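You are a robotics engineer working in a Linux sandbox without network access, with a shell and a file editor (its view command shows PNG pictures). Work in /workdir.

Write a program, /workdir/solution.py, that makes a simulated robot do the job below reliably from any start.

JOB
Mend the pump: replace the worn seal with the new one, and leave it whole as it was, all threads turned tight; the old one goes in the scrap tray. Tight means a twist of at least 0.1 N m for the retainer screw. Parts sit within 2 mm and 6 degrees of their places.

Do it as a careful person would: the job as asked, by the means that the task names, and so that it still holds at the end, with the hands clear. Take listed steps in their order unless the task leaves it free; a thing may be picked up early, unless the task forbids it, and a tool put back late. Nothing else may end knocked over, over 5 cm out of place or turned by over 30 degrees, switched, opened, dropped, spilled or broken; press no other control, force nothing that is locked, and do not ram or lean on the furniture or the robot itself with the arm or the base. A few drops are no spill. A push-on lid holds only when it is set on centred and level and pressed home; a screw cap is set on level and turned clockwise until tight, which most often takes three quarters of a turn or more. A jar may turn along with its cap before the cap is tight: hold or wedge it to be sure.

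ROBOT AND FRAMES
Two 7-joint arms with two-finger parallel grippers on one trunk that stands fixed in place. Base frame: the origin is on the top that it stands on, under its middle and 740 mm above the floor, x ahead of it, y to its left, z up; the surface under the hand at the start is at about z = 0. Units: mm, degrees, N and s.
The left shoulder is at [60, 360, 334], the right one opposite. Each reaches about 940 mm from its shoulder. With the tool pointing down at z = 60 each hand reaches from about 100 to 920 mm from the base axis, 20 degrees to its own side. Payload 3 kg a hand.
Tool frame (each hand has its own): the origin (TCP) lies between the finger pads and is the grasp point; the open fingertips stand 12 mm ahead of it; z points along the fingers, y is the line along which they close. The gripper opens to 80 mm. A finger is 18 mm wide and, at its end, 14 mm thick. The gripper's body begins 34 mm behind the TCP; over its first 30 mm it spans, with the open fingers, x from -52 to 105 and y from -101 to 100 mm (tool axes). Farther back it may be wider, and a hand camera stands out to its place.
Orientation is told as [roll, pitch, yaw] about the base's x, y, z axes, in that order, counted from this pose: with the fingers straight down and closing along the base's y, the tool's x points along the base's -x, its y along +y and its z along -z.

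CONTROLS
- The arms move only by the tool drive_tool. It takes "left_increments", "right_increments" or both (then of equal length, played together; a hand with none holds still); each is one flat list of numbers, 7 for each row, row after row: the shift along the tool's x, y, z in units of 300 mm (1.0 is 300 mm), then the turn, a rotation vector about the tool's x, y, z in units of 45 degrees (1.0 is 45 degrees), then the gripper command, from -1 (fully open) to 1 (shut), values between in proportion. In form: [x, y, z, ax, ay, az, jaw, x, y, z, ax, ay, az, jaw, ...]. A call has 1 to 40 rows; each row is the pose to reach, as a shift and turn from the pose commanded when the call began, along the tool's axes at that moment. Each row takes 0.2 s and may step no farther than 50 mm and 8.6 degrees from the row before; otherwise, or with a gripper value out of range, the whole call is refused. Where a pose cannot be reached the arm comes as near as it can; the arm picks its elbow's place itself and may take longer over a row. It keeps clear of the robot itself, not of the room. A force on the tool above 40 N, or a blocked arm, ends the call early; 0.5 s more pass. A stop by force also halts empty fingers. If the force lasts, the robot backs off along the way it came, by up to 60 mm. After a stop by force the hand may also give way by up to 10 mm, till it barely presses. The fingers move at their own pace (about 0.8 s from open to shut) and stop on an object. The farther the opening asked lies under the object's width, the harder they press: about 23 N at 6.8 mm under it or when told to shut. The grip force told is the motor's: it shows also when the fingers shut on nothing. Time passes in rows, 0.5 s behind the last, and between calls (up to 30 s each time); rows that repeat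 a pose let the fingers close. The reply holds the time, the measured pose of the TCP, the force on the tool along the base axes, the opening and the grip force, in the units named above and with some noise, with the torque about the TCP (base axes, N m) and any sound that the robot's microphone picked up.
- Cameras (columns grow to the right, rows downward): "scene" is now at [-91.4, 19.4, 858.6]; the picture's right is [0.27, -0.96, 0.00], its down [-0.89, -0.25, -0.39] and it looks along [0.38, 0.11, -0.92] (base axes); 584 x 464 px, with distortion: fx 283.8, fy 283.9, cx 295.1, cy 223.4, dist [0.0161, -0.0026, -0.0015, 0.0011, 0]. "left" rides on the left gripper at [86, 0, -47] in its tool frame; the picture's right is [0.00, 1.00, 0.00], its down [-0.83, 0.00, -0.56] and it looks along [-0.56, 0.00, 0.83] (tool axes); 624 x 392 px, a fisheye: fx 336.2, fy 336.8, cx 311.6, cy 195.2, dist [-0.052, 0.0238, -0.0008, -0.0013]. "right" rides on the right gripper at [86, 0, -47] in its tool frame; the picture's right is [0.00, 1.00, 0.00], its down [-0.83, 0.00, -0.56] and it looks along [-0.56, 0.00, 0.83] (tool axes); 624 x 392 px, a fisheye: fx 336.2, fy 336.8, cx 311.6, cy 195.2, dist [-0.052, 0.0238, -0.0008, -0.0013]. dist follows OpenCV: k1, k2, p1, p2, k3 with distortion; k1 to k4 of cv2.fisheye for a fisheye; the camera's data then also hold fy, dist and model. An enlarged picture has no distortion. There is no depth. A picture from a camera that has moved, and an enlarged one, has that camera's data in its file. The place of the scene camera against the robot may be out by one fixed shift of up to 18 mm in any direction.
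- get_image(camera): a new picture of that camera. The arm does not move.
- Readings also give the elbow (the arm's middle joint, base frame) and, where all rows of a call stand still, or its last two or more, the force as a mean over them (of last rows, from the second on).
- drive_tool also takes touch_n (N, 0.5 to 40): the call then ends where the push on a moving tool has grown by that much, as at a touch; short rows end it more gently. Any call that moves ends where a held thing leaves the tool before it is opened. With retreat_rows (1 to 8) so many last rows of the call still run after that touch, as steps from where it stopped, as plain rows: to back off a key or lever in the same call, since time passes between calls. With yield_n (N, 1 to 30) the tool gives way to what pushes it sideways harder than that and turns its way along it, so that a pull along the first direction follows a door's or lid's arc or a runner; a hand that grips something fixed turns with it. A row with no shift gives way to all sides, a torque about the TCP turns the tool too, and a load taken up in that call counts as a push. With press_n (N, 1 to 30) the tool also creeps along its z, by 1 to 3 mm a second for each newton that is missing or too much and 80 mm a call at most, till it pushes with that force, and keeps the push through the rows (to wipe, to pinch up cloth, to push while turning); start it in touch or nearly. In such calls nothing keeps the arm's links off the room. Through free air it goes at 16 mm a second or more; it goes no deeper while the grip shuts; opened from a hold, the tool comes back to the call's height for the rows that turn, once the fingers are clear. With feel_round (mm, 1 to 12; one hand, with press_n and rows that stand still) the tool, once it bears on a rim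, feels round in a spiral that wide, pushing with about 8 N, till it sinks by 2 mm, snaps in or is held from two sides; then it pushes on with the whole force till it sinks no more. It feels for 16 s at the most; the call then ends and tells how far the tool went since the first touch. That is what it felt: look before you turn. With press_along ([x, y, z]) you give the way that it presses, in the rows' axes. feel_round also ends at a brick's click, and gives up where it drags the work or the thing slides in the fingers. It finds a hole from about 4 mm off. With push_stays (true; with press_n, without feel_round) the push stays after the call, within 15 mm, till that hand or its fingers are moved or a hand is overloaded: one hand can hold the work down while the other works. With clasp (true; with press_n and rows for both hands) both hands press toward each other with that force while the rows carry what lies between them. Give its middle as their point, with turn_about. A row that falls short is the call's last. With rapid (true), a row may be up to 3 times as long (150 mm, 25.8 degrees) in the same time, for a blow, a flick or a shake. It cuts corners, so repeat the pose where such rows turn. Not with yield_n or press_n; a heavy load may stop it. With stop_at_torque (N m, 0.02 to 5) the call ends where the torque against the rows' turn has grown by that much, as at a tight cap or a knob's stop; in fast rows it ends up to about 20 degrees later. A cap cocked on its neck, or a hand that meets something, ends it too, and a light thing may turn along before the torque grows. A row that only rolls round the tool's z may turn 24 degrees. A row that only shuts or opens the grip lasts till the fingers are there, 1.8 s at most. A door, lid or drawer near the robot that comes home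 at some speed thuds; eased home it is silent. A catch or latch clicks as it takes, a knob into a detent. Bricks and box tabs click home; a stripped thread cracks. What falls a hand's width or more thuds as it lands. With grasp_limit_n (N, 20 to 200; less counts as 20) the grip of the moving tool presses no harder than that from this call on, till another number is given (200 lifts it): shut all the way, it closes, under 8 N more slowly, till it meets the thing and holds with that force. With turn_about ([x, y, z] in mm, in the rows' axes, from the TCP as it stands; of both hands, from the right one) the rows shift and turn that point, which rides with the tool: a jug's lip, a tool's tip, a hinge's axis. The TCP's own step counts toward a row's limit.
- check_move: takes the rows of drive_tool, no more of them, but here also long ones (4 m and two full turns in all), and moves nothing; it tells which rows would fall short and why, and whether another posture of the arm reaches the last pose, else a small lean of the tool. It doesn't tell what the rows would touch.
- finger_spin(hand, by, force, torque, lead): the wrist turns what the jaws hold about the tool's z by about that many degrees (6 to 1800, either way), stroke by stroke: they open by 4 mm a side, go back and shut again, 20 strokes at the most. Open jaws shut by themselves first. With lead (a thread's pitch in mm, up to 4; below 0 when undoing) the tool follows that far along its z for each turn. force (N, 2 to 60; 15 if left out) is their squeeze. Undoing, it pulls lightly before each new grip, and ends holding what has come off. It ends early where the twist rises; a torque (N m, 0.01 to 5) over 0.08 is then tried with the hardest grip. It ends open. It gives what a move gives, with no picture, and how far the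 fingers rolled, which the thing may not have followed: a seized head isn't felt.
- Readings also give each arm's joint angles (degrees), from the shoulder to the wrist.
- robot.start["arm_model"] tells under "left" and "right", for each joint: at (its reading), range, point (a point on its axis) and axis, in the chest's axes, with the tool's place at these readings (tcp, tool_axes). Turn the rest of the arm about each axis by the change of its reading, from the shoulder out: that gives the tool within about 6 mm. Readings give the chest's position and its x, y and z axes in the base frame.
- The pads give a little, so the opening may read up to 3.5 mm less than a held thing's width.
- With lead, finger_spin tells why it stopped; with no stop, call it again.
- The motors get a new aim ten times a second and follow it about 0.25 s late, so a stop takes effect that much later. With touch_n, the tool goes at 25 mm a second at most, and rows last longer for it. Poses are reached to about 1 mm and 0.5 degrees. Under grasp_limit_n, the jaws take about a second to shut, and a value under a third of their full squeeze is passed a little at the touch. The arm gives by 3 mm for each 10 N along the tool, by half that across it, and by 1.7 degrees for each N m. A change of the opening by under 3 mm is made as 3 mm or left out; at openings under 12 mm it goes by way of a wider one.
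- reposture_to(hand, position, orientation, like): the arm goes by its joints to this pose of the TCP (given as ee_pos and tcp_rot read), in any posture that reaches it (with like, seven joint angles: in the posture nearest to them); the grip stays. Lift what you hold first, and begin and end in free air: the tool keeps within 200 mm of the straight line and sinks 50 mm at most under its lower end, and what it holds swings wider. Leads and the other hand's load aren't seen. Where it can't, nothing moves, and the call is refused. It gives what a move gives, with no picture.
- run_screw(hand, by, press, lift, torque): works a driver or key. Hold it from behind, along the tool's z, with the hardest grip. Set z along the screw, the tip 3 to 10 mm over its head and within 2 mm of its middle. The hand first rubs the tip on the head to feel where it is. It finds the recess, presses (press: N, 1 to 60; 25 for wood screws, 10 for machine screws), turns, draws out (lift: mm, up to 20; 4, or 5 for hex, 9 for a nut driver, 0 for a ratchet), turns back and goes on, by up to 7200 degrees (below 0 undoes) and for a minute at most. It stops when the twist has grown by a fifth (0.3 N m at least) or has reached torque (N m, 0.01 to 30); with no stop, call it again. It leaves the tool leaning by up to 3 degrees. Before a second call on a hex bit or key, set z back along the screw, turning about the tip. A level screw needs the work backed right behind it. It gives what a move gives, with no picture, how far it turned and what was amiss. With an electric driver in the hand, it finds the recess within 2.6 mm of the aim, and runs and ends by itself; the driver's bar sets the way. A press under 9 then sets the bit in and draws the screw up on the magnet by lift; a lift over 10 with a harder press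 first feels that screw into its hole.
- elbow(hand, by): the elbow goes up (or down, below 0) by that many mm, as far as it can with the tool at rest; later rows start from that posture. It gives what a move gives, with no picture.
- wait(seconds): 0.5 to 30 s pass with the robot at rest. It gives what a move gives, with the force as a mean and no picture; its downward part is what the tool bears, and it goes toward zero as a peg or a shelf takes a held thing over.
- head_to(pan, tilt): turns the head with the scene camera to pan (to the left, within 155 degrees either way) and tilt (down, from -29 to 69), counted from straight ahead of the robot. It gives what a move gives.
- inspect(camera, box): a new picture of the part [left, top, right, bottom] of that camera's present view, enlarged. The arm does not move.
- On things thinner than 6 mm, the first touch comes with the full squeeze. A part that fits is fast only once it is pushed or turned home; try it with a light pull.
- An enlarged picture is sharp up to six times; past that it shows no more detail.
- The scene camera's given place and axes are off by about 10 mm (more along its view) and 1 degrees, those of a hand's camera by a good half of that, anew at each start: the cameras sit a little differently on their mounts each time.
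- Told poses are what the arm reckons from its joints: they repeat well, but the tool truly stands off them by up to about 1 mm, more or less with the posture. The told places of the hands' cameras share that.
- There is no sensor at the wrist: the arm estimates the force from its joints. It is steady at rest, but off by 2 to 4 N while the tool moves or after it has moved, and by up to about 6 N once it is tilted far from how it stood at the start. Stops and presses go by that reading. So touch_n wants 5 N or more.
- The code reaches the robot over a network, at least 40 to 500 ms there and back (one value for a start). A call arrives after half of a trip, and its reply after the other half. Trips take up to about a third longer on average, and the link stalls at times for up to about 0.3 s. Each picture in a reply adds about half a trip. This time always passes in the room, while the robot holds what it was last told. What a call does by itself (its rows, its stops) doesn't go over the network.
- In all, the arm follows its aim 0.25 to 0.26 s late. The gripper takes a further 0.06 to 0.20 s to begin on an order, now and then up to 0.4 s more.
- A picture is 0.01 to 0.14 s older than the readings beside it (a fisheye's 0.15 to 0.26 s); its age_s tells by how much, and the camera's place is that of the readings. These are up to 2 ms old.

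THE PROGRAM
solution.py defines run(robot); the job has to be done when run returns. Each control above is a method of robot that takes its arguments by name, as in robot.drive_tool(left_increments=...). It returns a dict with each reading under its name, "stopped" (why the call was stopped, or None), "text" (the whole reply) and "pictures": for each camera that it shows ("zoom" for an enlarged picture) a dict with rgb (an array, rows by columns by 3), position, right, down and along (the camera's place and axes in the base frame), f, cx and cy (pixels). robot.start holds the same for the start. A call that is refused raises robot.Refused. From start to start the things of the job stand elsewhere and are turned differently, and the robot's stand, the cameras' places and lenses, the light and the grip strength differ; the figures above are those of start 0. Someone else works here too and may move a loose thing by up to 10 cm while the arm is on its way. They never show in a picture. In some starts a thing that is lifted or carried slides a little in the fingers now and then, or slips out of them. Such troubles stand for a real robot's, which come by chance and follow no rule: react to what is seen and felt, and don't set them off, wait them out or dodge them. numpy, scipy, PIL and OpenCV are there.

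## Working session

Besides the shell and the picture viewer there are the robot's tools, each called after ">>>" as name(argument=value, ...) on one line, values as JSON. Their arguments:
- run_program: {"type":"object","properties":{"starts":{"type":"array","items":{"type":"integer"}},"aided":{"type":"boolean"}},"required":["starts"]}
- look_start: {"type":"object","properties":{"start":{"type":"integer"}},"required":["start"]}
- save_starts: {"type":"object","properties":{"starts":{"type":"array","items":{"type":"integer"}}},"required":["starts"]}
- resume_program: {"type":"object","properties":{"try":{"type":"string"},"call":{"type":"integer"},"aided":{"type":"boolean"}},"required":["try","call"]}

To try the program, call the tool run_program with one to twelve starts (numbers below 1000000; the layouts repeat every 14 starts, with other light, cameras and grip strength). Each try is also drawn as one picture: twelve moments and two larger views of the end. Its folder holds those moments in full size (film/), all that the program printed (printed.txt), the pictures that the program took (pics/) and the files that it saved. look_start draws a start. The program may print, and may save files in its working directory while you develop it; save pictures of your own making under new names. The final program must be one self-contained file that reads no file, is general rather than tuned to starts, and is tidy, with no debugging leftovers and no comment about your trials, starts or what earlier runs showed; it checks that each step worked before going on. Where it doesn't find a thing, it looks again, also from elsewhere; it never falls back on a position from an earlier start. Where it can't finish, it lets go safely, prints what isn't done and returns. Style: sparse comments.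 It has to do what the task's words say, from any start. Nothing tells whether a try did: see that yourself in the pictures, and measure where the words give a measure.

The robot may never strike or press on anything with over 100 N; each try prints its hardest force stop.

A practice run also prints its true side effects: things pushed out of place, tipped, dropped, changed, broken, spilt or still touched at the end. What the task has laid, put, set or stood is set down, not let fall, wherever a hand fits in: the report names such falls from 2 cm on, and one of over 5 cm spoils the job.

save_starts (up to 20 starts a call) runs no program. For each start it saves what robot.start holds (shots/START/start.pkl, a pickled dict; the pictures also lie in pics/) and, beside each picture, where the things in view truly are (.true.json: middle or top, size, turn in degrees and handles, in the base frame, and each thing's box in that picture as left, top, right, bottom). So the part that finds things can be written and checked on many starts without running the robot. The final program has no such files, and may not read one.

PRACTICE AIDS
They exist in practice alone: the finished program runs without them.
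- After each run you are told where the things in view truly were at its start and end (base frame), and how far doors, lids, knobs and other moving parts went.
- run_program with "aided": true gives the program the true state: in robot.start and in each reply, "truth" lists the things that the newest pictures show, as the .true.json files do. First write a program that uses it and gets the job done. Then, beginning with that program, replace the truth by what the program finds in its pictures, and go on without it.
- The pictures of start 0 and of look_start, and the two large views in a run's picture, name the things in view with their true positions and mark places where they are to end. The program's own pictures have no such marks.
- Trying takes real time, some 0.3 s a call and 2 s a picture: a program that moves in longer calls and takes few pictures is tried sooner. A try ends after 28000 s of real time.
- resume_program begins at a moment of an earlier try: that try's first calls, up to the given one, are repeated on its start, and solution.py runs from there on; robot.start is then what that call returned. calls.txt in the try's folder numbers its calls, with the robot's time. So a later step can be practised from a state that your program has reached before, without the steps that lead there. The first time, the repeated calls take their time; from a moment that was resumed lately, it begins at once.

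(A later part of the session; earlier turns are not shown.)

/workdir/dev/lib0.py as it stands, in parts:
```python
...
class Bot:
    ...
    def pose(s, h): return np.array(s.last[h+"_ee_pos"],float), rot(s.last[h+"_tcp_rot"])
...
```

>>> run_program(starts=[0,1,2,7,11,12], aided=true)

```text
start 0: the program ran to its end; ended at 372 s after 229 calls; force stops 1, the hardest at 47 N; side effects: rs block power is still touched; picture: runs/012_start0/film.png
truly, at the start (base frame, mm): new seal middle [250.0, -260.0, 20.0], turned -90.0 degrees; finned cylinder middle [190.0, -40.0, 134.0], turned -90.0 degrees; cup seal leaflet middle [483.0, 404.0, 133.0], turned -93.0 degrees; electric cross screwdriver middle [211.0, 390.0, 159.0], turned -90.0 degrees
truly, at the end (base frame, mm): new seal middle [191.0, -40.0, 134.0], turned -91.0 degrees; seal retainer middle [191.0, -40.0, 139.0], turned -91.0 degrees; finned cylinder middle [421.0, -230.0, 24.0], turned -90.0 degrees; retainer screw middle [191.0, -40.0, 143.0], turned -79.0 degrees; worn seal middle [250.0, 600.0, 8.0], turned 146.0 degrees; electric cross screwdriver middle [370.0, -117.0, 405.0], turned 152.0 degrees; way bar (green end pushed in: it drives in; red: o middle [373.0, -117.0, 355.0], slid to -5.0 (shut -5.0, open 5.0); electric cross screwdriver shaft middle [381.0, -108.0, 302.0], turned to 6493.0 degrees (shut 0.0, open 360.0); returned twin pump middle [181.0, 20.0, 120.0], turned -90.0 degrees
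truly, parts that move: way bar (green end pushed in: it drives in; red: o slides from -5 (shut) to 5 (open) mm: -5 at the start, -5 to -5 on the way, -5 at the end; electric cross screwdriver shaft turns from 0 (shut) to 360 (open) degrees: -0 at the start, -0 to 6493 on the way, 6493 at the end
2 g 43.2 22.9 q [-84, 48, 139, 132, -32, 87, 2]  stopped in row 7 (left hand): the force on the tool passed its limit at 47 N (the readings are from after the  
      T: electric cross ([369.0, -120.0, 404.0], 152.0, 6)
!!!! carry stopped stopped in row 7 (left hand): the force on the tool passed its limit at 47 N (the readings are from after the stop); the commanded pose is now the measured one
227 get_image right
      T: electric cross ([370.0, -117.0, 405.0], 152.0, 8)
229 get_image scene

    ~~~~^^^^^^^^^^^^^^^^^^^^^^^^^^
  File "solution.py", line 203, in over
    if s: print("!!!! carry stopped",s); wide(a,"lost"); link("wait",seconds=1); wide(a,"lost","scene"); raise Trouble(s)
                                                                                                         ^^^^^^^^^^^^^^^^
<run_path>.Trouble: stopped in row 7 (left hand): the force on the tool passed its limit at 47 N (the readings are from after the stop); the commanded pose is now the measured one

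............................................................................................................................................................................................................................................................................................................................................................................................................................................................................................................................................................................................................................................................................................................................................................................................................................................................................................................................................................................................................................................................................................................................................................................................................................................................................................................................................................................................................................................................................................................................................................

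start 1: the program ran to its end; ended at 260 s after 181 calls; force stops 1, the hardest at 42 N; side effects: rs block power is still touched; picture: runs/012_start1/film.png
truly, at the start (base frame, mm): new seal middle [250.0, -260.0, 20.0], turned -90.0 degrees; finned cylinder middle [190.0, -40.0, 134.0], turned -90.0 degrees; scrap tray top [250.0, 600.0, 4.0], turned -180.0 degrees; cup seal leaflet middle [497.0, 444.0, 133.0], turned -79.0 degrees; electric cross screwdriver middle [211.0, 390.0, 159.0], turned -90.0 degrees
truly, at the end (base frame, mm): new seal middle [190.0, -40.0, 134.0], turned -92.0 degrees; seal retainer middle [190.0, -40.0, 139.0], turned -90.0 degrees; finned cylinder middle [421.0, -230.0, 24.0], turned -91.0 degrees; retainer screw middle [190.0, -40.0, 143.0], turned -160.0 degrees; worn seal middle [251.0, 601.0, 8.0], turned 145.0 degrees; electric cross screwdriver middle [366.0, -118.0, 404.0], turned 154.0 degrees; way bar (green end pushed in: it drives in; red: o middle [369.0, -121.0, 353.0], slid to -5.0 (shut -5.0, open 5.0); electric cross screwdriver shaft middle [377.0, -114.0, 301.0], turned to 5694.0 degrees (shut 0.0, open 360.0); returned twin pump middle [181.0, 20.0, 120.0], turned -90.0 degrees
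truly, parts that move: way bar (green end pushed in: it drives in; red: o slides from -5 (shut) to 5 (open) mm: -5 at the start, -5 to -5 on the way, -5 at the end; electric cross screwdriver shaft turns from 0 (shut) to 360 (open) degrees: 0 at the start, 0 to 5694 on the way, 5694 at the end
 row 7 (left hand): the force on the tool passed its limit at 42 N (the readings are from after the  
      T: electric cross ([364.0, -117.0, 404.0], 155.0, 7)
!!!! carry stopped stopped in row 7 (left hand): the force on the tool passed its limit at 42 N (the readings are from after the stop); the commanded pose is now the measured one
179 get_image right
      T: electric cross ([366.0, -118.0, 405.0], 154.0, 7)
      T: electric cross ([366.0, -118.0, 404.0], 154.0, 6)
181 get_image scene

    ~~~~^^^^^^^^^^^^^^^^^^^^^^^^^^
  File "solution.py", line 203, in over
    if s: print("!!!! carry stopped",s); wide(a,"lost"); link("wait",seconds=1); wide(a,"lost","scene"); raise Trouble(s)
                                                                                                         ^^^^^^^^^^^^^^^^
<run_path>.Trouble: stopped in row 7 (left hand): the force on the tool passed its limit at 42 N (the readings are from after the stop); the commanded pose is now the measured one

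............................................................................................................................................................................................................................................................................................................................................................................................................................................................................................................................................................................................................................................................................................................................................................................................................................................................................................................................................................................................................................................................................................................................................................................................................................................................................................................................................................................................................................................................................................................................................................

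start 2: the program ran to its end; ended at 288 s after 179 calls; force stops 1, the hardest at 48 N; side effects: rs block power is still touched; picture: runs/012_start2/film.png
truly, at the start (base frame, mm): new seal middle [250.0, -310.0, 20.0], turned -90.0 degrees; finned cylinder middle [190.0, -90.0, 134.0], turned -90.0 degrees; scrap tray top [250.0, 550.0, 4.0], turned -180.0 degrees; cup seal leaflet middle [473.0, 410.0, 133.0], turned -89.0 degrees; electric cross screwdriver middle [211.0, 340.0, 159.0], turned -90.0 degrees; tool block middle [210.0, 340.0, 35.0], turned -90.0 degrees
truly, at the end (base frame, mm): new seal middle [250.0, -310.0, 20.0], turned -90.0 degrees; seal retainer middle [190.0, -91.0, 140.0], turned -91.0 degrees; finned cylinder middle [421.0, -280.0, 24.0], turned -90.0 degrees; retainer screw middle [190.0, -92.0, 144.0], turned 88.0 degrees; electric cross screwdriver middle [371.0, -151.0, 408.0], turned 157.0 degrees; way bar (green end pushed in: it drives in; red: o middle [380.0, -158.0, 359.0], slid to -5.0 (shut -5.0, open 5.0); electric cross screwdriver shaft middle [392.0, -156.0, 307.0], turned to 5206.9 degrees (shut 0.0, open 360.0); returned twin pump middle [181.0, -32.0, 120.0], turned -90.0 degrees
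truly, parts that move: way bar (green end pushed in: it drives in; red: o slides from -5 (shut) to 5 (open) mm: -5 at the start, -5 to -5 on the way, -5 at the end; electric cross screwdriver shaft turns from 0 (shut) to 360 (open) degrees: -0 at the start, -0 to 5206.9 on the way, 5206.9 at the end
-148.7, 453.0] [-3.6, -1.5, 67.7] F [4.1, -2.7, 0.1] Tz -0.03 g 44.9 16.3 q [31, -37, 4, 136, 0, 77, -34]  stopped in row 7 (left hand): the force on the tool passed its limit at 48 N (the readings are from after the  
      T: electric cross ([371.0, -151.0, 408.0], 157.0, 12)
!!!! carry stopped stopped in row 7 (left hand): the force on the tool passed its limit at 48 N (the readings are from after the stop); the commanded pose is now the measured one
177 get_image right
179 get_image scene

    ~~~~^^^^^^^^^^^^^^^^^^^^^^^^^^
  File "solution.py", line 203, in over
    if s: print("!!!! carry stopped",s); wide(a,"lost"); link("wait",seconds=1); wide(a,"lost","scene"); raise Trouble(s)
                                                                                                         ^^^^^^^^^^^^^^^^
<run_path>.Trouble: stopped in row 7 (left hand): the force on the tool passed its limit at 48 N (the readings are from after the stop); the commanded pose is now the measured one

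............................................................................................................................................................................................................................................................................................................................................................................................................................................................................................................................................................................................................................................................................................................................................................................................................................................................................................................................................................................................................................................................................................................................................................................................................................................................................................................................................................................................................................................................................................................................................................

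start 7: the program ran to its end; ended at 293 s after 180 calls; force stops 1, the hardest at 45 N; side effects: rs block power is still touched; pressed on the robot itself with the arm or base; picture: runs/012_start7/film.png
truly, at the start (base frame, mm): new seal middle [250.0, -260.0, 20.0], turned -90.0 degrees; finned cylinder middle [190.0, -40.0, 134.0], turned -90.0 degrees; scrap tray top [250.0, 600.0, 4.0], turned -180.0 degrees; cup seal leaflet middle [454.0, 336.0, 133.0], turned -80.0 degrees
truly, at the end (base frame, mm): new seal middle [189.0, -41.0, 134.0], turned -90.0 degrees; seal retainer middle [189.0, -41.0, 139.0], turned -90.0 degrees; finned cylinder middle [419.0, -230.0, 24.0], turned -90.0 degrees; retainer screw middle [190.0, -41.0, 143.0], turned -50.0 degrees; worn seal middle [250.0, 600.0, 8.0], turned 150.0 degrees; scrap tray top [250.0, 600.0, 4.0], turned 180.0 degrees; electric cross screwdriver middle [376.0, -127.0, 410.0], turned 151.0 degrees; way bar (green end pushed in: it drives in; red: o middle [378.0, -130.0, 359.0], slid to -5.0 (shut -5.0, open 5.0); electric cross screwdriver shaft middle [385.0, -124.0, 307.0], turned to 6164.9 degrees (shut 0.0, open 360.0); returned twin pump middle [181.0, 19.0, 120.0], turned -90.0 degrees
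truly, parts that move: way bar (green end pushed in: it drives in; red: o slides from -5 (shut) to 5 (open) mm: -5 at the start, -5 to -5 on the way, -5 at the end; electric cross screwdriver shaft turns from 0 (shut) to 360 (open) degrees: 0 at the start, 0 to 6164.9 on the way, 6164.9 at the end
ed its limit at 45 N (the readings are from after the  ['the left forearm leant on something, up to 160 N', 'hardest press of base, trunk or arm so far: 153 N']
      T: electric cross ([376.0, -127.0, 411.0], 151.0, 5)
!!!! carry stopped stopped in row 6 (left hand): the force on the tool passed its limit at 45 N (the readings are from after the stop); the commanded pose is now the measured one
178 get_image right
      T: electric cross ([376.0, -127.0, 410.0], 151.0, 5)
180 get_image scene

    ~~~~^^^^^^^^^^^^^^^^^^^^^^^^^^
  File "solution.py", line 203, in over
    if s: print("!!!! carry stopped",s); wide(a,"lost"); link("wait",seconds=1); wide(a,"lost","scene"); raise Trouble(s)
                                                                                                         ^^^^^^^^^^^^^^^^
<run_path>.Trouble: stopped in row 6 (left hand): the force on the tool passed its limit at 45 N (the readings are from after the stop); the commanded pose is now the measured one

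............................................................................................................................................................................................................................................................................................................................................................................................................................................................................................................................................................................................................................................................................................................................................................................................................................................................................................................................................................................................................................................................................................................................................................................................................................................................................................................................................................................................................................................................................................................................................................

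start 11: the program ran to its end; ended at 368 s after 233 calls; force stops 1, the hardest at 54 N; side effects: rs block power is still touched; picture: runs/012_start11/film.png
truly, at the start (base frame, mm): new seal middle [250.0, -310.0, 20.0], turned -90.0 degrees; finned cylinder middle [190.0, -90.0, 134.0], turned -90.0 degrees; scrap tray top [250.0, 550.0, 4.0], turned -180.0 degrees; cup seal leaflet middle [522.0, 214.0, 133.0], turned -77.0 degrees; electric cross screwdriver middle [211.0, 340.0, 159.0], turned -90.0 degrees; way bar (green end pushed in: it drives in; red: o middle [216.0, 340.0, 108.0], slid to -5.0 (shut -5.0, open 5.0)
truly, at the end (base frame, mm): new seal middle [250.0, -310.0, 20.0], turned -90.0 degrees; seal retainer middle [189.0, -90.0, 139.0], turned -104.0 degrees; finned cylinder middle [420.0, -281.0, 24.0], turned -90.0 degrees; retainer screw middle [189.0, -89.0, 143.0], turned 113.0 degrees; worn seal middle [189.0, -90.0, 134.0], turned -96.0 degrees; way bar (green end pushed in: it drives in; red: o middle [391.0, -145.0, 368.0], slid to -5.0 (shut -5.0, open 5.0); electric cross screwdriver middle [383.0, -147.0, 419.0], turned 145.0 degrees; electric cross screwdriver shaft middle [404.0, -134.0, 318.0], turned to 5281.8 degrees (shut 0.0, open 360.0); returned twin pump middle [181.0, -29.0, 120.0], turned -90.0 degrees
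truly, parts that move: way bar (green end pushed in: it drives in; red: o slides from -5 (shut) to 5 (open) mm: -5 at the start, -5 to 4.8 on the way, -5 at the end; electric cross screwdriver shaft turns from 0 (shut) to 360 (open) degrees: -0 at the start, -0 to 5281.8 on the way, 5281.8 at the end
3.7, 457.9] [-3.0, -1.8, 60.7] F [-0.8, 0.3, -3.1] Tz -0.08 g 44.0 40.9 q [7, -38, 21, 134, 12, 79, -39]  stopped in row 6 (right hand): the force on the tool passed its limit at 54 N (the readings are from after the 
      T: electric cross ([383.0, -147.0, 419.0], 145.0, 14)
!!!! carry stopped stopped in row 6 (right hand): the force on the tool passed its limit at 54 N (the readings are from after the stop); the commanded pose is now the measured one
231 get_image right
233 get_image scene
    ~~~~^^^^^^^^^^^^^^^^^^^^^^^^^^
  File "solution.py", line 203, in over
    if s: print("!!!! carry stopped",s); wide(a,"lost"); link("wait",seconds=1); wide(a,"lost","scene"); raise Trouble(s)
                                                                                                         ^^^^^^^^^^^^^^^^
<run_path>.Trouble: stopped in row 6 (right hand): the force on the tool passed its limit at 54 N (the readings are from after the stop); the commanded pose is now the measured one

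............................................................................................................................................................................................................................................................................................................................................................................................................................................................................................................................................................................................................................................................................................................................................................................................................................................................................................................................................................................................................................................................................................................................................................................................................................................................................................................................................................................................................................................................................................................................................................

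start 12: the program ran to its end; ended at 268 s after 179 calls; force stops 1, the hardest at 50 N; side effects: rs block power is still touched; rs worn was dropped, not set down; picture: runs/012_start12/film.png
truly, at the start (base frame, mm): new seal middle [200.0, -310.0, 20.0], turned -90.0 degrees; finned cylinder middle [140.0, -90.0, 134.0], turned -90.0 degrees; scrap tray top [200.0, 550.0, 4.0], turned -180.0 degrees; cup seal leaflet middle [404.0, 323.0, 133.0], turned -104.0 degrees; electric cross screwdriver middle [199.0, 333.0, 159.0], turned -101.0 degrees; way bar (green end pushed in: it drives in; red: o middle [205.0, 332.0, 109.0], slid to -5.0 (shut -5.0, open 5.0)
truly, at the end (base frame, mm): new seal middle [200.0, -310.0, 20.0], turned -90.0 degrees; seal retainer middle [141.0, -90.0, 139.0], turned -90.0 degrees; finned cylinder middle [370.0, -279.0, 24.0], turned -90.0 degrees; retainer screw middle [141.0, -90.0, 143.0], turned -78.0 degrees; electric cross screwdriver middle [368.0, -154.0, 416.0], turned 150.0 degrees; way bar (green end pushed in: it drives in; red: o middle [378.0, -157.0, 367.0], slid to -5.0 (shut -5.0, open 5.0); electric cross screwdriver shaft middle [394.0, -151.0, 316.0], turned to 5056.0 degrees (shut 0.0, open 360.0); returned twin pump middle [132.0, -30.0, 120.0], turned -90.0 degrees
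truly, parts that move: way bar (green end pushed in: it drives in; red: o slides from -5 (shut) to 5 (open) mm: -5 at the start, -5 to -5 on the way, -5 at the end; electric cross screwdriver shaft turns from 0 (shut) to 360 (open) degrees: -0 at the start, -0 to 5056 on the way, 5056 at the end
w 6 (left hand): the force on the tool passed its limit at 50 N (the readings are from after the  
      T: electric cross ([368.0, -155.0, 416.0], 150.0, 15)
!!!! carry stopped stopped in row 6 (left hand): the force on the tool passed its limit at 50 N (the readings are from after the stop); the commanded pose is now the measured one
177 get_image right
      T: electric cross ([368.0, -154.0, 415.0], 150.0, 15)
      T: electric cross ([368.0, -154.0, 416.0], 150.0, 14)
179 get_image scene

    ~~~~^^^^^^^^^^^^^^^^^^^^^^^^^^
  File "solution.py", line 203, in over
    if s: print("!!!! carry stopped",s); wide(a,"lost"); link("wait",seconds=1); wide(a,"lost","scene"); raise Trouble(s)
                                                                                                         ^^^^^^^^^^^^^^^^
<run_path>.Trouble: stopped in row 6 (left hand): the force on the tool passed its limit at 50 N (the readings are from after the stop); the commanded pose is now the measured one

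............................................................................................................................................................................................................................................................................................................................................................................................................................................................................................................................................................................................................................................................................................................................................................................................................................................................................................................................................................................................................................................................................................................................................................................................................................................................................................................................................................................................................................................................................................................................................................
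```

```bash
cd /workdir; sed -n '/ inspect left/,$p' runs/012_start1/printed.txt | grep -v "inspect\|get_image\|^\.\.\." | sed 's/ Tz [-0-9.]*//; s/stopped in row \([0-9]*\) (.* hand): the force on the tool/STOP\1/; s/\.0,/,/g; s/\.0\]/]/g; s/, /,/g' | awk '$1>=110 && $1<=178 && $1 ~ /^[0-9]+$/ {p=1} p' | cut -c1-210
```

```text
110 drive l 168.3 [280.4,560,310.7] [0.3,-0.3,-0.2] F [-0.5,-1.2,0.2] g 42.0 7.8 q [-30,-48,-12,162,-10,64,-34]   
      T: worn seal ([281,561,302],145,1); electric cross ([481,-400,342],125,0)
112 drive l 170.6 [249.3,599.4,113.8] [-0.1,0,0.1] F [-0.3,0.6,0.7] g 42.0 7.6 q [-32,-12,-25,173,-16,19,-41]   
      T: worn seal ([250,600,105],145,0)
114 drive l 172.3 [250.2,600,26.7] [0.1,0.1,0.1] F [1,1.4,2] g 42.0 7.8 q [-47,14,4,168,31,-2,-74]   
      T: worn seal ([250,601,17],145,0); electric cross ([481,-399,342],125,0)
115 drive l 174.8 [250.5,600.1,17.2] [0.1,0.1,0.1] F [-1.3,2.3,1] g 42.0 7.6 q [-51,17,7,167,30,-4,-74] {'touch_n': 5} STOP10 changed by as much as was asked; the commanded pose now l 
      T: worn seal ([251,601,8],145,0); electric cross ([481,-400,342],125,0)
116 drive l 175.8 [250.5,600.1,17.1] [0.1,0.1,0.1] F [-1.2,2.4,1.1] g 51.9 0.1 q [-51,17,7,167,30,-4,-74]   
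117 drive l 177.7 [250,600.7,67.1] [0.1,0.1,0.1] F [-0.1,1.7,1.4] g 51.9 0.0 q [-24,2,-25,171,8,6,-57]   
119 drive l 184.2 [366.8,155.4,311.8] [0.2,0.1,-164] F [0,0.9,0.8] g 51.9 0.1 q [45,-31,-11,152,-7,59,-125]   
120 drive l 187.5 [190.2,-39.6,195.2] [0.3,-0.1,120] F [0.1,1.2,0.8] g 51.9 0.0 q [74,-8,-2,151,0,37,-168]   
122 drive l 190.2 [251.3,-260,129.9] [0,0,120.1] F [-0.4,-1,1] g 64.1 0.0 q [73,32,0,105,0,44,-167]   
124 drive l 191.7 [250,-259.3,73.5] [0.1,-0.1,120.1] F [-0.3,0.4,1.9] g 64.1 0.1 q [74,38,-1,104,1,38,-168]   
126 drive l 193.3 [250,-260.5,32.4] [-0.4,0.3,120.1] F [0.7,1.5,1.6] g 64.1 0.1 q [74,43,-1,103,0,34,-167]   
127 drive l 194.1 [249.9,-260.7,29.5] [0,-0.2,119.5] F [-0.1,0.3,-0.3] g 64.1 0.1 q [73,43,0,102,0,35,-168]   
128 drive l 194.8 [250.3,-259.7,29.1] [0.1,0.2,120.4] F [0.4,0.1,0.6] g 64.1 0.0 q [73,43,0,103,0,34,-167]   
129 drive l 196.2 [250.2,-259.8,29] [0.1,0.2,120.4] F [0.4,0.4,0.6] g 42.3 8.4 q [73,43,0,103,0,34,-167]   
      T: new seal ([251,-260,20],-90,0)
131 drive l 198.3 [249.8,-259.4,38.5] [0.1,0.2,120.4] F [-0.1,0.2,0.6] g 42.3 7.9 q [73,42,0,103,0,34,-167]   
      T: new seal ([250,-259,29],-90,0)
132 drive l 199.8 [249.8,-259.4,58.9] [0.1,0.2,120.4] F [0,-1.3,0.2] g 42.3 7.8 q [73,40,0,104,0,36,-167]   
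      T: new seal ([250,-260,50],-90,0); electric cross ([481,-399,342],125,0)
      T: electric cross ([481,-400,342],125,0)
134 drive l 203.1 [190.5,-39.9,167.5] [0.1,0,119.9] F [1.5,0.5,-0.4] g 42.3 8.2 q [71,-4,1,152,0,32,-168]   
      T: new seal ([191,-40,159],-91,0); electric cross ([481,-399,342],125,0)
offset new seal [ 0.5 -0.1 -8.5]
136 drive l 204.3 [190.6,-39.9,156.8] [0.1,0,119.9] F [1,1.8,0.2] g 42.3 8.2 q [71,-3,1,152,0,30,-168]   
      T: new seal ([191,-40,148],-91,0); electric cross ([481,-400,342],125,0)
137 drive l 205.1 [189.6,-40.3,152.5] [0.1,0,119.9] F [0.7,1.7,0.5] g 42.3 8.5 q [71,-2,1,152,0,30,-168]   
      T: new seal ([190,-40,144],-91,0)
138 drive l 205.8 [190.3,-39.7,150] [-0.3,0,120.3] F [-0.7,0.7,1.3] g 42.3 8.5 q [71,-2,1,152,0,29,-167]   
      T: new seal ([191,-40,141],-90,0); electric cross ([481,-399,342],125,0)
139 drive l 208.6 [190.3,-40.2,141.5] [-0.2,0.1,119.8] F [0.1,2.2,5.9] g 42.3 8.1 q [71,0,1,152,0,28,-168] {'touch_n': 6}  
      T: new seal ([190,-40,134],-92,0); electric cross ([481,-400,342],125,0)
   short by -1.0
140 drive l 210.0 [190.2,-40.1,141.4] [-0.2,0,119.8] F [1,1.2,-0.2] g 56.0 0.0 q [71,0,1,152,0,28,-168]   
      T: electric cross ([481,-399,342],125,0)
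141 drive l 211.7 [189.7,-39.8,189.1] [-0.2,0,119.8] F [1.3,-0.5,0] g 56.0 0.0 q [71,-8,1,152,0,36,-168]   
143 drive l 214.2 [351.6,-70.4,120.1] [0.2,-0.1,120.1] F [0.9,0.9,-0.3] g 47.0 0.0 q [63,16,-6,134,4,31,-187]   
      T: electric cross ([481,-400,342],125,0)
145 drive l 215.6 [350.7,-69.3,65.4] [0.2,-0.1,120.1] F [1.1,0.6,0.4] g 47.0 0.1 q [61,24,-4,133,5,24,-188]   
147 drive l 217.3 [350.7,-70.1,24.5] [-0.2,0,120.1] F [-0.1,-0.6,2.2] g 47.0 0.1 q [62,30,-5,131,6,19,-188]   
148 drive l 218.3 [351.4,-69.9,19.9] [-0.3,0,120.1] F [0.1,0.1,0.4] g 47.0 0.2 q [61,30,-4,131,6,19,-188]   
      T: electric cross ([481,-399,342],125,0)
149 drive l 219.8 [351.3,-70,20.1] [0.2,-0.1,119.9] F [0.6,0.4,1.1] g 25.2 23.8 q [60,30,-4,131,6,19,-189] {'grasp_limit_n': 25}  
      T: seal retainer ([351,-70,8],-90,1); retainer screw ([351,-70,13],-159,0)
      T: retainer screw ([352,-70,13],-159,0)
151 drive l 221.9 [351.5,-70.5,30.2] [0.2,0,119.9] F [1.2,1.9,0.1] g 25.2 24.0 q [60,29,-4,131,6,20,-189]   
      T: seal retainer ([352,-70,18],-90,1); retainer screw ([351,-70,17],-159,1); electric cross ([481,-400,342],125,0)
152 drive l 223.4 [351.2,-70.1,49.7] [0.2,-0.1,119.9] F [-1.2,0.5,0.7] g 25.2 24.0 q [60,26,-4,132,5,22,-188]   
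      T: seal retainer ([352,-70,38],-90,1); retainer screw ([351,-70,36],-159,1); electric cross ([481,-399,342],125,0)
      T: electric cross ([481,-400,342],125,0)
154 drive l 226.3 [188.9,-39.6,180.4] [0,0.2,120] F [-0.3,-0.8,-0.3] g 25.2 24.0 q [72,-6,0,152,0,34,-168]   
      T: seal retainer ([189,-40,168],-90,1); retainer screw ([189,-40,167],-158,1); electric cross ([481,-399,342],125,0)
offset seal retainer [  0.1  -0.4 -12.4]
156 drive l 227.3 [190.3,-39.5,170.9] [0,0.2,120.1] F [1.2,-0.3,0.8] g 25.2 24.1 q [72,-5,0,152,0,32,-168]   
      T: seal retainer ([191,-40,159],-90,1); retainer screw ([191,-40,157],-158,1); electric cross ([481,-400,342],125,0)
157 drive l 228.1 [190.7,-40.3,167.9] [-0.1,-0.3,120] F [1.5,0.3,0.4] g 25.2 23.9 q [72,-4,0,152,0,33,-168]   
      T: seal retainer ([191,-41,156],-90,1); retainer screw ([191,-41,154],-158,1); electric cross ([481,-399,342],125,0)
158 drive l 228.9 [189.8,-39.4,164.1] [0,0.2,119.6] F [-1.1,1.2,1.6] g 25.2 24.3 q [72,-4,0,152,0,31,-168]   
      T: seal retainer ([190,-40,152],-90,1); retainer screw ([190,-40,150],-159,1); electric cross ([481,-400,342],125,0)
159 drive l 232.8 [189.3,-40.3,151.1] [0,0.2,120.1] F [0.5,1.7,3.5] g 25.2 24.0 q [71,-2,1,153,0,29,-168] {'touch_n': 6} STOP16 changed by as much as was asked; the commanded pose now l 
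      T: seal retainer ([190,-41,139],-90,0); retainer screw ([190,-40,143],-160,0); electric cross ([481,-399,342],125,0)
   short by -0.10000000000002274
160 drive l 233.8 [189.3,-40.4,151] [-0.1,-0.3,120.1] F [1.8,0.8,2.3] g 45.2 0.0 q [71,-2,1,152,0,30,-168]   
      T: seal retainer ([190,-40,139],-90,0)
161 drive l 235.5 [189.2,-40.3,201.4] [-0.1,-0.3,120.1] F [0.3,-0.1,0.7] g 45.2 0.1 q [71,-9,1,151,0,39,-168]   
163 drive l 237.2 [189.3,-40.2,300.4] [-0.1,-0.2,120.1] F [-0.2,-0.1,1.7] g 45.2 0.0 q [71,-20,1,144,0,55,-168]   
164 drive r 239.5 [429.8,-170.1,489.7] [-0.1,0.2,34.8] F [0.9,-2.2,-4.4] g 41.8 28.2 q [-90,41,136,120,-27,92,18]   
      T: electric cross ([429,-171,450],125,0)
165 drive l 245.0 [339.5,-39.8,396.1] [7.4,-36.9,-77.1] F [-0.2,1.2,0.7] g 45.2 0.2 q [44,-28,11,150,29,22,-42]   
166 drive l 248.6 [387.9,-108.7,395.5] [2.3,-85.9,-57.1] F [-1.4,1.6,1.1] g 45.2 0.1 q [-25,-61,78,142,164,41,-108]   ['left hand out of reach,approached as far as the arm can: row 9 (row 9: joint 5 at its end 
      T: electric cross ([430,-171,450],125,0)
168 drive l 249.7 [391.7,-115.4,395.7] [2,-85.8,-56.7] F [-2,2.3,-0.3] g 80.0 0.2 q [-26,-62,79,140,164,42,-107]   ["left hand out of reach,approached as far as the arm can: row 2 (row 2: the arm would meet the
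170 drive l 250.5 [391.7,-115.3,395.7] [2,-85.8,-56.8] F [-2,2.3,-0.3] g 80.0 0.1 q [-26,-62,79,140,164,42,-107]   ["left hand out of reach,approached as far as the arm can: row 1 (row 1: the arm would meet the
171 drive l 251.7 [391.7,-115.3,395.7] [2,-85.8,-56.8] F [-2.1,2.3,-0.3] g 80.0 0.1 q [-26,-62,79,140,164,42,-107]   ["left hand out of reach,approached as far as the arm can: row 3 (row 3: the arm would meet t
172 drive l 252.9 [391.7,-115.3,395.7] [2,-85.8,-56.8] F [-2,2.3,-0.2] g 80.0 0.0 q [-26,-62,79,140,164,42,-107]   ["left hand out of reach,approached as far as the arm can: row 3 (row 3: the arm would meet the
173 drive l 254.0 [391.7,-115.3,395.7] [2,-85.8,-56.8] F [-2.1,2.3,-0.3] g 80.0 0.0 q [-26,-62,79,140,164,42,-107]   ["left hand out of reach,approached as far as the arm can: row 3 (row 3: the arm would meet t
174 drive l 255.2 [391.7,-115.3,395.7] [2,-85.8,-56.8] F [-2,2.4,-0.3] g 80.0 0.1 q [-26,-62,79,140,164,42,-107]   ["left hand out of reach,approached as far as the arm can: row 3 (row 3: the arm would meet the
175 drive l 255.9 [391.7,-115.3,395.7] [2,-85.8,-56.8] F [-2.1,2.3,-0.3] g 80.0 0.1 q [-26,-62,79,140,164,42,-107]   ["left hand out of reach,approached as far as the arm can: row 1 (row 1: the arm would meet t
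177 drive l 256.8 [391.7,-115.3,395.7] [2,-85.8,-56.8] F [-2.1,2.3,-0.3] g 80.0 0.0 q [-26,-62,79,140,164,42,-107]   ["left hand out of reach,approached as far as the arm can: row 1 (row 1: the arm would meet t
178 drive r 258.6 [359.9,-118.8,444.2] [-2.2,-1.1,67.1] F [-3,0,-2.7] g 42.9 27.9 q [-82,48,139,132,-32,87,2]  STOP7 passed its limit at 42 N (the readings are from after the  
      T: electric cross ([364,-117,404],155,7)
!!!! carry stopped STOP7 passed its limit at 42 N (the readings are from after the stop); the commanded pose is now the measured one
      T: electric cross ([366,-118,405],154,7)
      T: electric cross ([366,-118,404],154,6)

    ~~~~^^^^^^^^^^^^^^^^^^^^^^^^^^
  File "solution.py",line 203,in over
    if s: print("!!!! carry stopped",s); wide(a,"lost"); link("wait",seconds=1); wide(a,"lost","scene"); raise Trouble(s)
                                                                                                         ^^^^^^^^^^^^^^^^
<run_path>.Trouble: STOP7 passed its limit at 42 N (the readings are from after the stop); the commanded pose is now the measured one
```

```bash
cd /workdir && cat > lg.py <<'EOF'
import sys,re
d=sys.argv[1]; rng=[tuple(map(int,r.split('-'))) for r in sys.argv[2].split(',')]
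keep=sys.argv[3].split(',') if len(sys.argv)>3 else None
n=0
for l in open(f'/workdir/runs/{d}/printed.txt'):
    l=l.rstrip()
    m=re.match(r'(\d+) ',l)
    if m: n=int(m.group(1))
    if not any(a<=n<=b for a,b in rng) or l.startswith('....'): continue
    if re.match(r'\d+ (inspect|get_image)',l): continue
    if l.startswith('      T:') and keep is not None:
        it=[x for x in l[9:].split('; ') if any(k in x for k in keep)]
        if not it: continue
        l='     T: '+'; '.join(it)
    l=re.sub(r'stopped in row (\d+) \(.*? hand\): (the force on the tool )?',r'STOP\1 ',l)
    l=l.replace('changed by as much as was asked','touch'); l=re.sub(r'; the commanded pose.*?( \[|$)',r'\1',l)
    l=re.sub(r'(left|right) hand out of reach, approached as far as the arm can','OOR',l)
    l=l.replace('.0,',',').replace('.0]',']').replace(', ',',').replace('drive ','')
    print(l[:260])
EOF
for s in 0 1 2 7 11 12; do echo == $s; awk '/^[0-9]+ /{n=$1} /!!!!|short by -?[0-9.]+$|offset/{print n": "substr($0,1,70)} /out of reach/{if(n<160)print n": OOR"} /sound|heard|thud|left the|leaves/{print substr($0,1,30) substr($0,length($0)-150)}' runs/012_start$s/printed.txt | tr '\n' '|'; echo; done; python3 lg.py 012_start2 119-133 seal,pump
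```

```text
== 0
60: OOR|64: tip offset [  -1.     1.4 -191.1]|89: !!!! seal came along|105: !!!! seal came along|121: !!!! seal came along|182: offset new seal [ 0.1 -0.5 -9.1]|186:    short by -1.0999999999999943|202: offset seal retainer [ -0.1   0.5 -12.7]|206:    short by 6.099999999999994|207:    short by -1.1999999999999886|226: !!!! carry stopped stopped in row 7 (left hand): the force on the tool|229:     if s: print("!!!! carry stopped",s); wide(a,"lost"); link("wait",s|
== 1
60: OOR|64: tip offset [   0.7    0.4 -192.5]|135: offset new seal [ 0.5 -0.1 -8.5]|139:    short by -1.0|155: offset seal retainer [  0.1  -0.4 -12.4]|159:    short by -0.10000000000002274|178: !!!! carry stopped stopped in row 7 (left hand): the force on the tool|181:     if s: print("!!!! carry stopped",s); wide(a,"lost"); link("wait",s|
== 2
59: OOR|63: tip offset [  -0.8    0.7 -192. ]|121: OOR|123: OOR|124: OOR|125: OOR|132: offset new seal [  59.4 -219.8 -147.2]|137:    short by -3.1999999999999886|153: offset seal retainer [  0.5   0.3 -13.3]|157:    short by -0.10000000000002274|176: !!!! carry stopped stopped in row 7 (left hand): the force on the tool|179:     if s: print("!!!! carry stopped",s); wide(a,"lost"); link("wait",s|
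== 7
58: OOR|62: tip offset [ 1.000e-01  1.700e+00 -1.917e+02]|133: offset new seal [ 0.  -0.4 -9.2]|137:    short by -0.09999999999999432|153: offset seal retainer [  0.6   0.2 -12.8]|157:    short by 6.399999999999977|158:    short by -0.700000000000017|177: !!!! carry stopped stopped in row 6 (left hand): the force on the tool|180:     if s: print("!!!! carry stopped",s); wide(a,"lost"); link("wait",s|
== 11
58: OOR|62: tip offset [  -0.6    0.3 -192.5]|88: !!!! seal came along|104: !!!! seal came along|120: !!!! seal came along|136: !!!! seal came along|156 drive l 230.2 [189.9, -89.07 g 40.3 0.1 q [56, 5, 18, 144, -3, 32, -164]  stopped in row 1 (left hand): the held thing left the tool; the commanded pose is now the measured one |185: offset new seal [  60.1 -219.9 -147.4]|190:    short by -2.6999999999999886|206: offset seal retainer [ -0.6   0.8 -11.9]|210:    short by 6.399999999999977|211:    short by 1.3999999999999773|226 drive l 361.1 [442.5, -152reach, approached as far as the arm can: row 4 (row 4: joint 2, 5 at its end (1 is at the shoulder); short by 3.0 mm and 1.0 degrees)', 'heard: click']|227 drive l 362.3 [436.4, -158reach, approached as far as the arm can: row 3 (row 3: joint 2, 5 at its end (1 is at the shoulder); short by 6.0 mm and 1.0 degrees)', 'heard: click']|230: !!!! carry stopped stopped in row 6 (right hand): the force on the too|233:     if s: print("!!!! carry stopped",s); wide(a,"lost"); link("wait",s|
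== 12
59: OOR|63: tip offset [  -1.2   -3.9 -190.7]|110: OOR|112: OOR|113: OOR|120: OOR|122: OOR|124: OOR|125: OOR|126: OOR|132: OOR|133: offset new seal [  19.9  -76.5 -144.4]|134: OOR|135: OOR|136: OOR|137: OOR|137:    short by -111.99999999999997|139: OOR|141: OOR|153: offset seal retainer [  1.   -0.5 -11.7]|157:    short by 0.5|176: !!!! carry stopped stopped in row 6 (left hand): the force on the tool|179:     if s: print("!!!! carry stopped",s); wide(a,"lost"); link("wait",s|
119 l 202.4 [250.4,-309.9,127.6] [0.1,-0.3,120.3] F [-0.8,-0.2,-1.4] Tz 0.07 g 64.4 0.0 q [39,50,44,89,-40,57,-144]
121 l 203.7 [250.2,-309.8,112.3] [0.1,-0.3,120.2] F [-1,0.3,0.8] Tz 0.04 g 64.4 0.0 q [40,52,43,89,-40,56,-144]   ["OOR: row 2 (row 2: the arm would meet the robot's body; short by 25.0 mm and 0.0 degrees)"]
123 l 204.8 [250.3,-309.7,111.1] [0.1,-0.3,120.2] F [-1.4,0.7,0.9] Tz 0.07 g 64.4 0.0 q [40,52,43,89,-40,56,-144]   ["OOR: row 1 (row 1: the arm would meet the robot's body; short by 5.0 mm and 0.0 degrees)"]
124 l 205.7 [250.4,-309.7,111.2] [0.1,-0.3,120.2] F [-1.4,0.7,0.9] Tz 0.08 g 64.4 0.1 q [40,52,43,89,-40,56,-144]   ["OOR: row 1 (row 1: the arm would meet the robot's body; short by 4.0 mm and 0.0 degrees)"]
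125 l 206.6 [250.4,-309.7,111.2] [0.1,-0.3,120.2] F [-1.4,0.7,1] Tz 0.08 g 64.4 0.1 q [40,52,43,89,-40,56,-144]   ["OOR: row 1 (row 1: the arm would meet the robot's body; short by 8.0 mm and 0.0 degrees)"]
126 l 207.8 [250.8,-309.3,111.4] [0.2,0,119.9] F [-0.6,-0.6,0.3] Tz 0.03 g 40.2 0.1 q [40,52,44,90,-41,56,-144]
128 l 210.1 [250.6,-309.6,121.3] [0.2,0,119.9] F [-0.8,1.1,-0.1] Tz -0.04 g 40.2 0.1 q [39,51,44,90,-40,56,-144]
129 l 211.8 [250.4,-310,141.5] [0.2,0,119.9] F [-2,-0.2,0.2] Tz 0.04 g 40.2 0.1 q [39,49,45,90,-39,58,-145]
131 l 214.7 [190.6,-90.2,167.2] [-0.1,0,119.9] F [-0.4,1.3,-0.4] Tz 0.07 g 40.2 0.1 q [0,10,73,143,-16,36,-154]
offset new seal [  59.4 -219.8 -147.2]
133 l 223.6 [144.2,75.6,263.6] [-0.1,0,119.9] F [0,-0.8,-0.9] Tz 0.02 g 40.2 0.1 q [35,-53,41,165,35,65,-195]
```

```bash
cd /workdir && for s in 0 1 2 7 11 12; do echo == $s; awk '/^[0-9]+ /{n=$1} /returned twin/{match($0,/returned twin[^;]*/); printf "%s:%s  ", n, substr($0,RSTART+15,RLENGTH-15)}' runs/012_start$s/printed.txt | sed 's/\.0//g'; echo; done; python3 lg.py 012_start0 83-95 seal; echo;  python3 lg.py 012_start11 152-157 seal; echo; python3 lg.py 012_start12 50-76,108-113 "elec,screw"
```

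```text
== 0
2:([181, 20, 120], -90, 0)  
== 1
2:([181, 20, 120], -90, 0)  
== 2
2:([181, -30, 120], -90, 0)  133:([181, -32, 120], -90, 0)  
== 7
2:([181, 20, 120], -90, 0)  158:([181, 19, 120], -90, 0)  
== 11
2:([181, -30, 120], -90, 0)  186:([182, -32, 120], -90, 0)  211:([179, -29, 120], -90, 1)  212:([181, -29, 120], -90, 0)  
== 12
2:([131, -30, 120], -90, 0)  31:([132, -30, 120], -90, 0)  
83 l 149.3 [189.8,-39.6,156.2] [0.1,-0.1,119.9] F [1.8,0.3,0.3] Tz 0.06 g 47.7 0.1 q [69,-3,3,152,0,30,-168]
84 l 150.4 [190.1,-40.5,151] [0.1,-0.1,119.9] F [3.3,-1.3,0.2] Tz 0.02 g 47.7 0.1 q [69,-2,3,152,0,29,-168]
85 l 151.8 [190,-40.5,151] [0.1,-0.1,119.9] F [3.3,-1.2,0.2] Tz 0.01 g 25.3 23.1 q [69,-2,3,152,0,29,-168] {'grasp_limit_n': 25}
87 l 154.3 [190.1,-40.1,161.2] [0.1,-0.1,119.9] F [2.7,0,-2.6] Tz 0.22 g 25.3 22.9 q [69,-3,4,152,1,31,-168]
     T: seal retainer ([190,-40,149],-90,0); worn seal ([190,-40,144],-90,0)
88 l 156.1 [190.2,-40.4,180.4] [0.1,-0.1,119.9] F [2.2,-0.2,-1.6] Tz -0.06 g 25.3 22.4 q [68,-6,4,152,1,34,-169]
     T: seal retainer ([190,-40,168],-90,0); worn seal ([190,-40,163],-90,0)
!!!! seal came along
90 l 157.8 [189.8,-39.6,169.6] [0.1,-0.1,119.9] F [2.3,0,-1.3] Tz 0.1 g 25.3 22.5 q [68,-5,4,152,1,33,-169]
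     T: seal retainer ([190,-39,158],-90,0); worn seal ([190,-39,153],-90,0)
91 l 159.1 [190,-40.1,162.7] [-0.3,0.3,120.3] F [1.5,-1.2,-1.8] Tz 0.03 g 25.3 23.2 q [68,-4,4,152,0,31,-168]
     T: seal retainer ([190,-40,151],-89,0); worn seal ([190,-40,146],-89,1)
92 l 162.9 [190.2,-40.4,150.8] [0.2,0.1,119.9] F [2,-0.6,-0.1] Tz 0.04 g 25.3 23.4 q [68,-2,4,152,0,29,-169] {'touch_n': 5} STOP15 touch
     T: seal retainer ([190,-40,139],-89,0); worn seal ([190,-40,134],-90,0)
93 l 164.1 [190.2,-40.4,150.7] [0.2,0.1,119.9] F [2.4,-0.3,-0.5] Tz 0.03 g 45.1 0.1 q [68,-2,4,152,0,29,-169]
     T: seal retainer ([190,-40,139],-90,0)
94 l 165.9 [190.4,-40.5,251.7] [0.1,0,119.9] F [2.5,0.1,-1.6] Tz -0.06 g 48.3 0.1 q [68,-15,4,148,2,47,-169]

152 l 225.8 [190.4,-90.1,142.3] [0,-0.3,120] F [0.8,-0.8,1.4] Tz 0.02 g 64.1 0.0 q [56,6,17,143,-4,31,-164]
153 l 227.4 [190.1,-89.7,142.7] [0,-0.3,120] F [-0.1,0,2.1] Tz 0.02 g 42.3 8.5 q [56,6,17,144,-4,31,-164]
155 l 229.7 [190.1,-90.4,153] [0,-0.2,120] F [1.2,0.3,-0.8] Tz -0.02 g 42.6 0.1 q [56,5,18,143,-3,32,-164]
     T: seal retainer ([190,-90,139],-91,0); worn seal ([190,-90,134],-92,0)
156 l 230.2 [189.9,-89.1,154] [0,-0.3,120] F [-0.1,-0.3,-0.3] Tz 0.07 g 40.3 0.1 q [56,5,18,144,-3,32,-164]  STOP1 the held thing left the tool

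51 r 85.0 [199.3,333.4,240.2] [0.3,0,169] F [-0.5,-0.3,-0.5] Tz -0.07 g 80.0 0.0 q [69,34,12,84,-7,63,-86]
52 r 87.6 [198.6,333,198.6] [-0.2,-0.2,169] F [0,0.7,-1.1] Tz 0.0 g 80.0 0.0 q [46,44,43,86,-32,63,-73]
53 r 88.5 [199.4,333.4,197.7] [0.2,0,169.1] F [0,0.5,-1.6] Tz -0.12 g 80.0 0.0 q [45,45,45,85,-34,64,-72]
54 r 90.6 [199.6,333.4,197.5] [0.2,0.1,169] F [0,0.6,-1.6] Tz -0.13 g 42.0 28.6 q [45,45,45,85,-34,64,-72] {'grasp_limit_n': 200}
56 r 93.6 [199.5,333.5,277.1] [0.2,0.1,169] F [1,0.1,-2.8] Tz -0.27 g 42.0 29.2 q [45,41,47,81,-30,72,-75]
     T: electric cross ([199,333,239],-101,1)
58 r 97.1 [198.5,9.2,449.5] [-0.2,-0.1,150.1] F [-0.6,0.2,-3.1] Tz -0.04 g 42.0 29.3 q [18,-41,38,130,24,85,-103]
     T: electric cross ([198,9,411],-120,1)
59 elbow r 98.5 [198.9,9.2,449.2] [-0.1,-0.1,150.1] F [0.7,0.9,-2.5] Tz -0.17 g 42.0 28.6 q [43,-33,21,131,11,80,-92] {'by': 300}  ['OOR: row 1']
     T: electric cross ([199,9,411],-120,1)
60 r 101.4 [250.1,-130.7,400.2] [-0.2,-0.1,90.1] F [-0.8,0.8,-2] Tz -0.07 g 42.0 29.2 q [27,-52,18,150,14,80,-54]
     T: electric cross ([250,-130,362],-180,1)
63 r 103.6 [140.2,-89.1,364.7] [0.1,0.3,90] F [-0.4,0.8,-2.8] Tz -0.05 g 42.0 28.8 q [36,-60,29,156,25,82,-42]
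     T: electric cross ([140,-89,327],180,2)
tip offset [  -1.2   -3.9 -190.7]
64 r 104.8 [142.4,-85.9,351.5] [0.2,-0.2,90] F [-0.5,-0.2,-2.1] Tz -0.12 g 42.0 28.4 q [36,-59,30,157,26,79,-42]
     T: electric cross ([142,-85,313],180,1)
65 r 105.9 [142.3,-86.3,346] [-0.2,-0.3,90] F [-1,0.3,-3.1] Tz -0.09 g 42.0 28.5 q [37,-59,30,158,26,78,-42]
     T: electric cross ([142,-85,307],180,1)
67 r 108.7 [141.4,-86.3,338.5] [-0.1,0.3,90] F [-2.3,0.6,-2.4] Tz -0.07 g 42.0 28.6 q [37,-59,31,159,27,77,-42] {'touch_n': 6} STOP10 touch
     T: electric cross ([141,-86,300],180,2)
68 r 111.3 [141.8,-85.8,342.1] [0,0.4,90] F [-2,-0.9,15.4] Tz 0.03 g 42.0 29.0 q [37,-58,31,158,26,78,-42] {'press_n': 14}
     T: retainer screw ([141,-90,141],94,0); electric cross ([142,-86,304],180,2)
69 r 113.9 [141.5,-85.5,344.3] [-0.1,0.4,90] F [-1.6,-1,10.1] Tz -0.04 g 42.0 29.0 q [37,-58,31,158,26,78,-42] {'press_n': 14}
     T: retainer screw ([141,-90,143],98,0); electric cross ([142,-85,306],180,2)
70 r 116.6 [141.7,-85.9,344.3] [0,0.3,90] F [-1.5,-1.3,10.3] Tz -0.13 g 42.0 29.3 q [37,-58,31,158,26,78,-42] {'press_n': 14}
     T: retainer screw ([141,-90,143],-149,0); electric cross ([142,-86,306],180,2)
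     T: retainer screw ([141,-90,143],-81,0)
72 r 118.6 [141.6,-86.4,351.6] [-0.2,0.3,90] F [-0.8,0.1,-3.7] Tz -0.08 g 42.0 29.5 q [37,-59,30,157,26,79,-42]
     T: retainer screw ([141,-90,143],-74,0); electric cross ([142,-86,313],180,2)
73 r 120.6 [142.3,-87,386.2] [-0.1,0.3,89.9] F [-1.2,0.2,-3.2] Tz -0.18 g 42.0 28.8 q [36,-59,28,152,23,84,-41]
     T: electric cross ([142,-87,348],180,2)
75 r 124.3 [478.8,-400,380.4] [-0.2,-0.2,35] F [-1,-0.6,-3.6] Tz -0.12 g 42.0 28.9 q [-3,-24,-2,137,-1,68,-39]
     T: electric cross ([479,-400,342],125,1)
76 l 130.1 [233.8,-31.5,298.6] [0.1,0,130.8] F [1.8,0.5,-1.3] Tz -0.06 g 79.8 0.0 q [66,-18,0,144,0,55,-163]
108 l 175.7 [279.5,559.9,309.9] [0.1,0.1,0.1] F [2.9,-1.3,-1.6] Tz -0.06 g 42.0 5.3 q [-28,-48,-14,162,-11,65,-32]
110 l 179.7 [223,553.6,168.3] [-0.1,0.2,0.1] F [1.7,-2.3,-0.9] Tz -0.04 g 42.0 5.8 q [-107,-98,81,174,82,100,-100]   ['OOR: row 5 (row 5: joint 2,4 at its end (1 is at the shoulder); short by 7.0 mm and 0.0 degrees)']
112 l 180.7 [223,554.1,166.5] [-0.4,0.1,0.1] F [2,-0.7,-0.3] Tz 0.02 g 42.0 5.8 q [-107,-98,81,174,82,99,-101]   ['OOR: row 1 (row 1: joint 2,4 at its end (1 is at the shoulder); short by 16.0 mm and 0.0 degrees)']
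113 l 183.2 [222.5,556,155.4] [-0.4,0.1,0.2] F [1.3,-0.5,-0.4] Tz 0.06 g 42.0 5.2 q [-107,-98,84,174,85,99,-101] {'touch_n': 5}  ['OOR: row 9 (row 9: joint 2,4 at its end (1 is at the shoulder); short by 3.0 mm and 0.0 degrees)']
```

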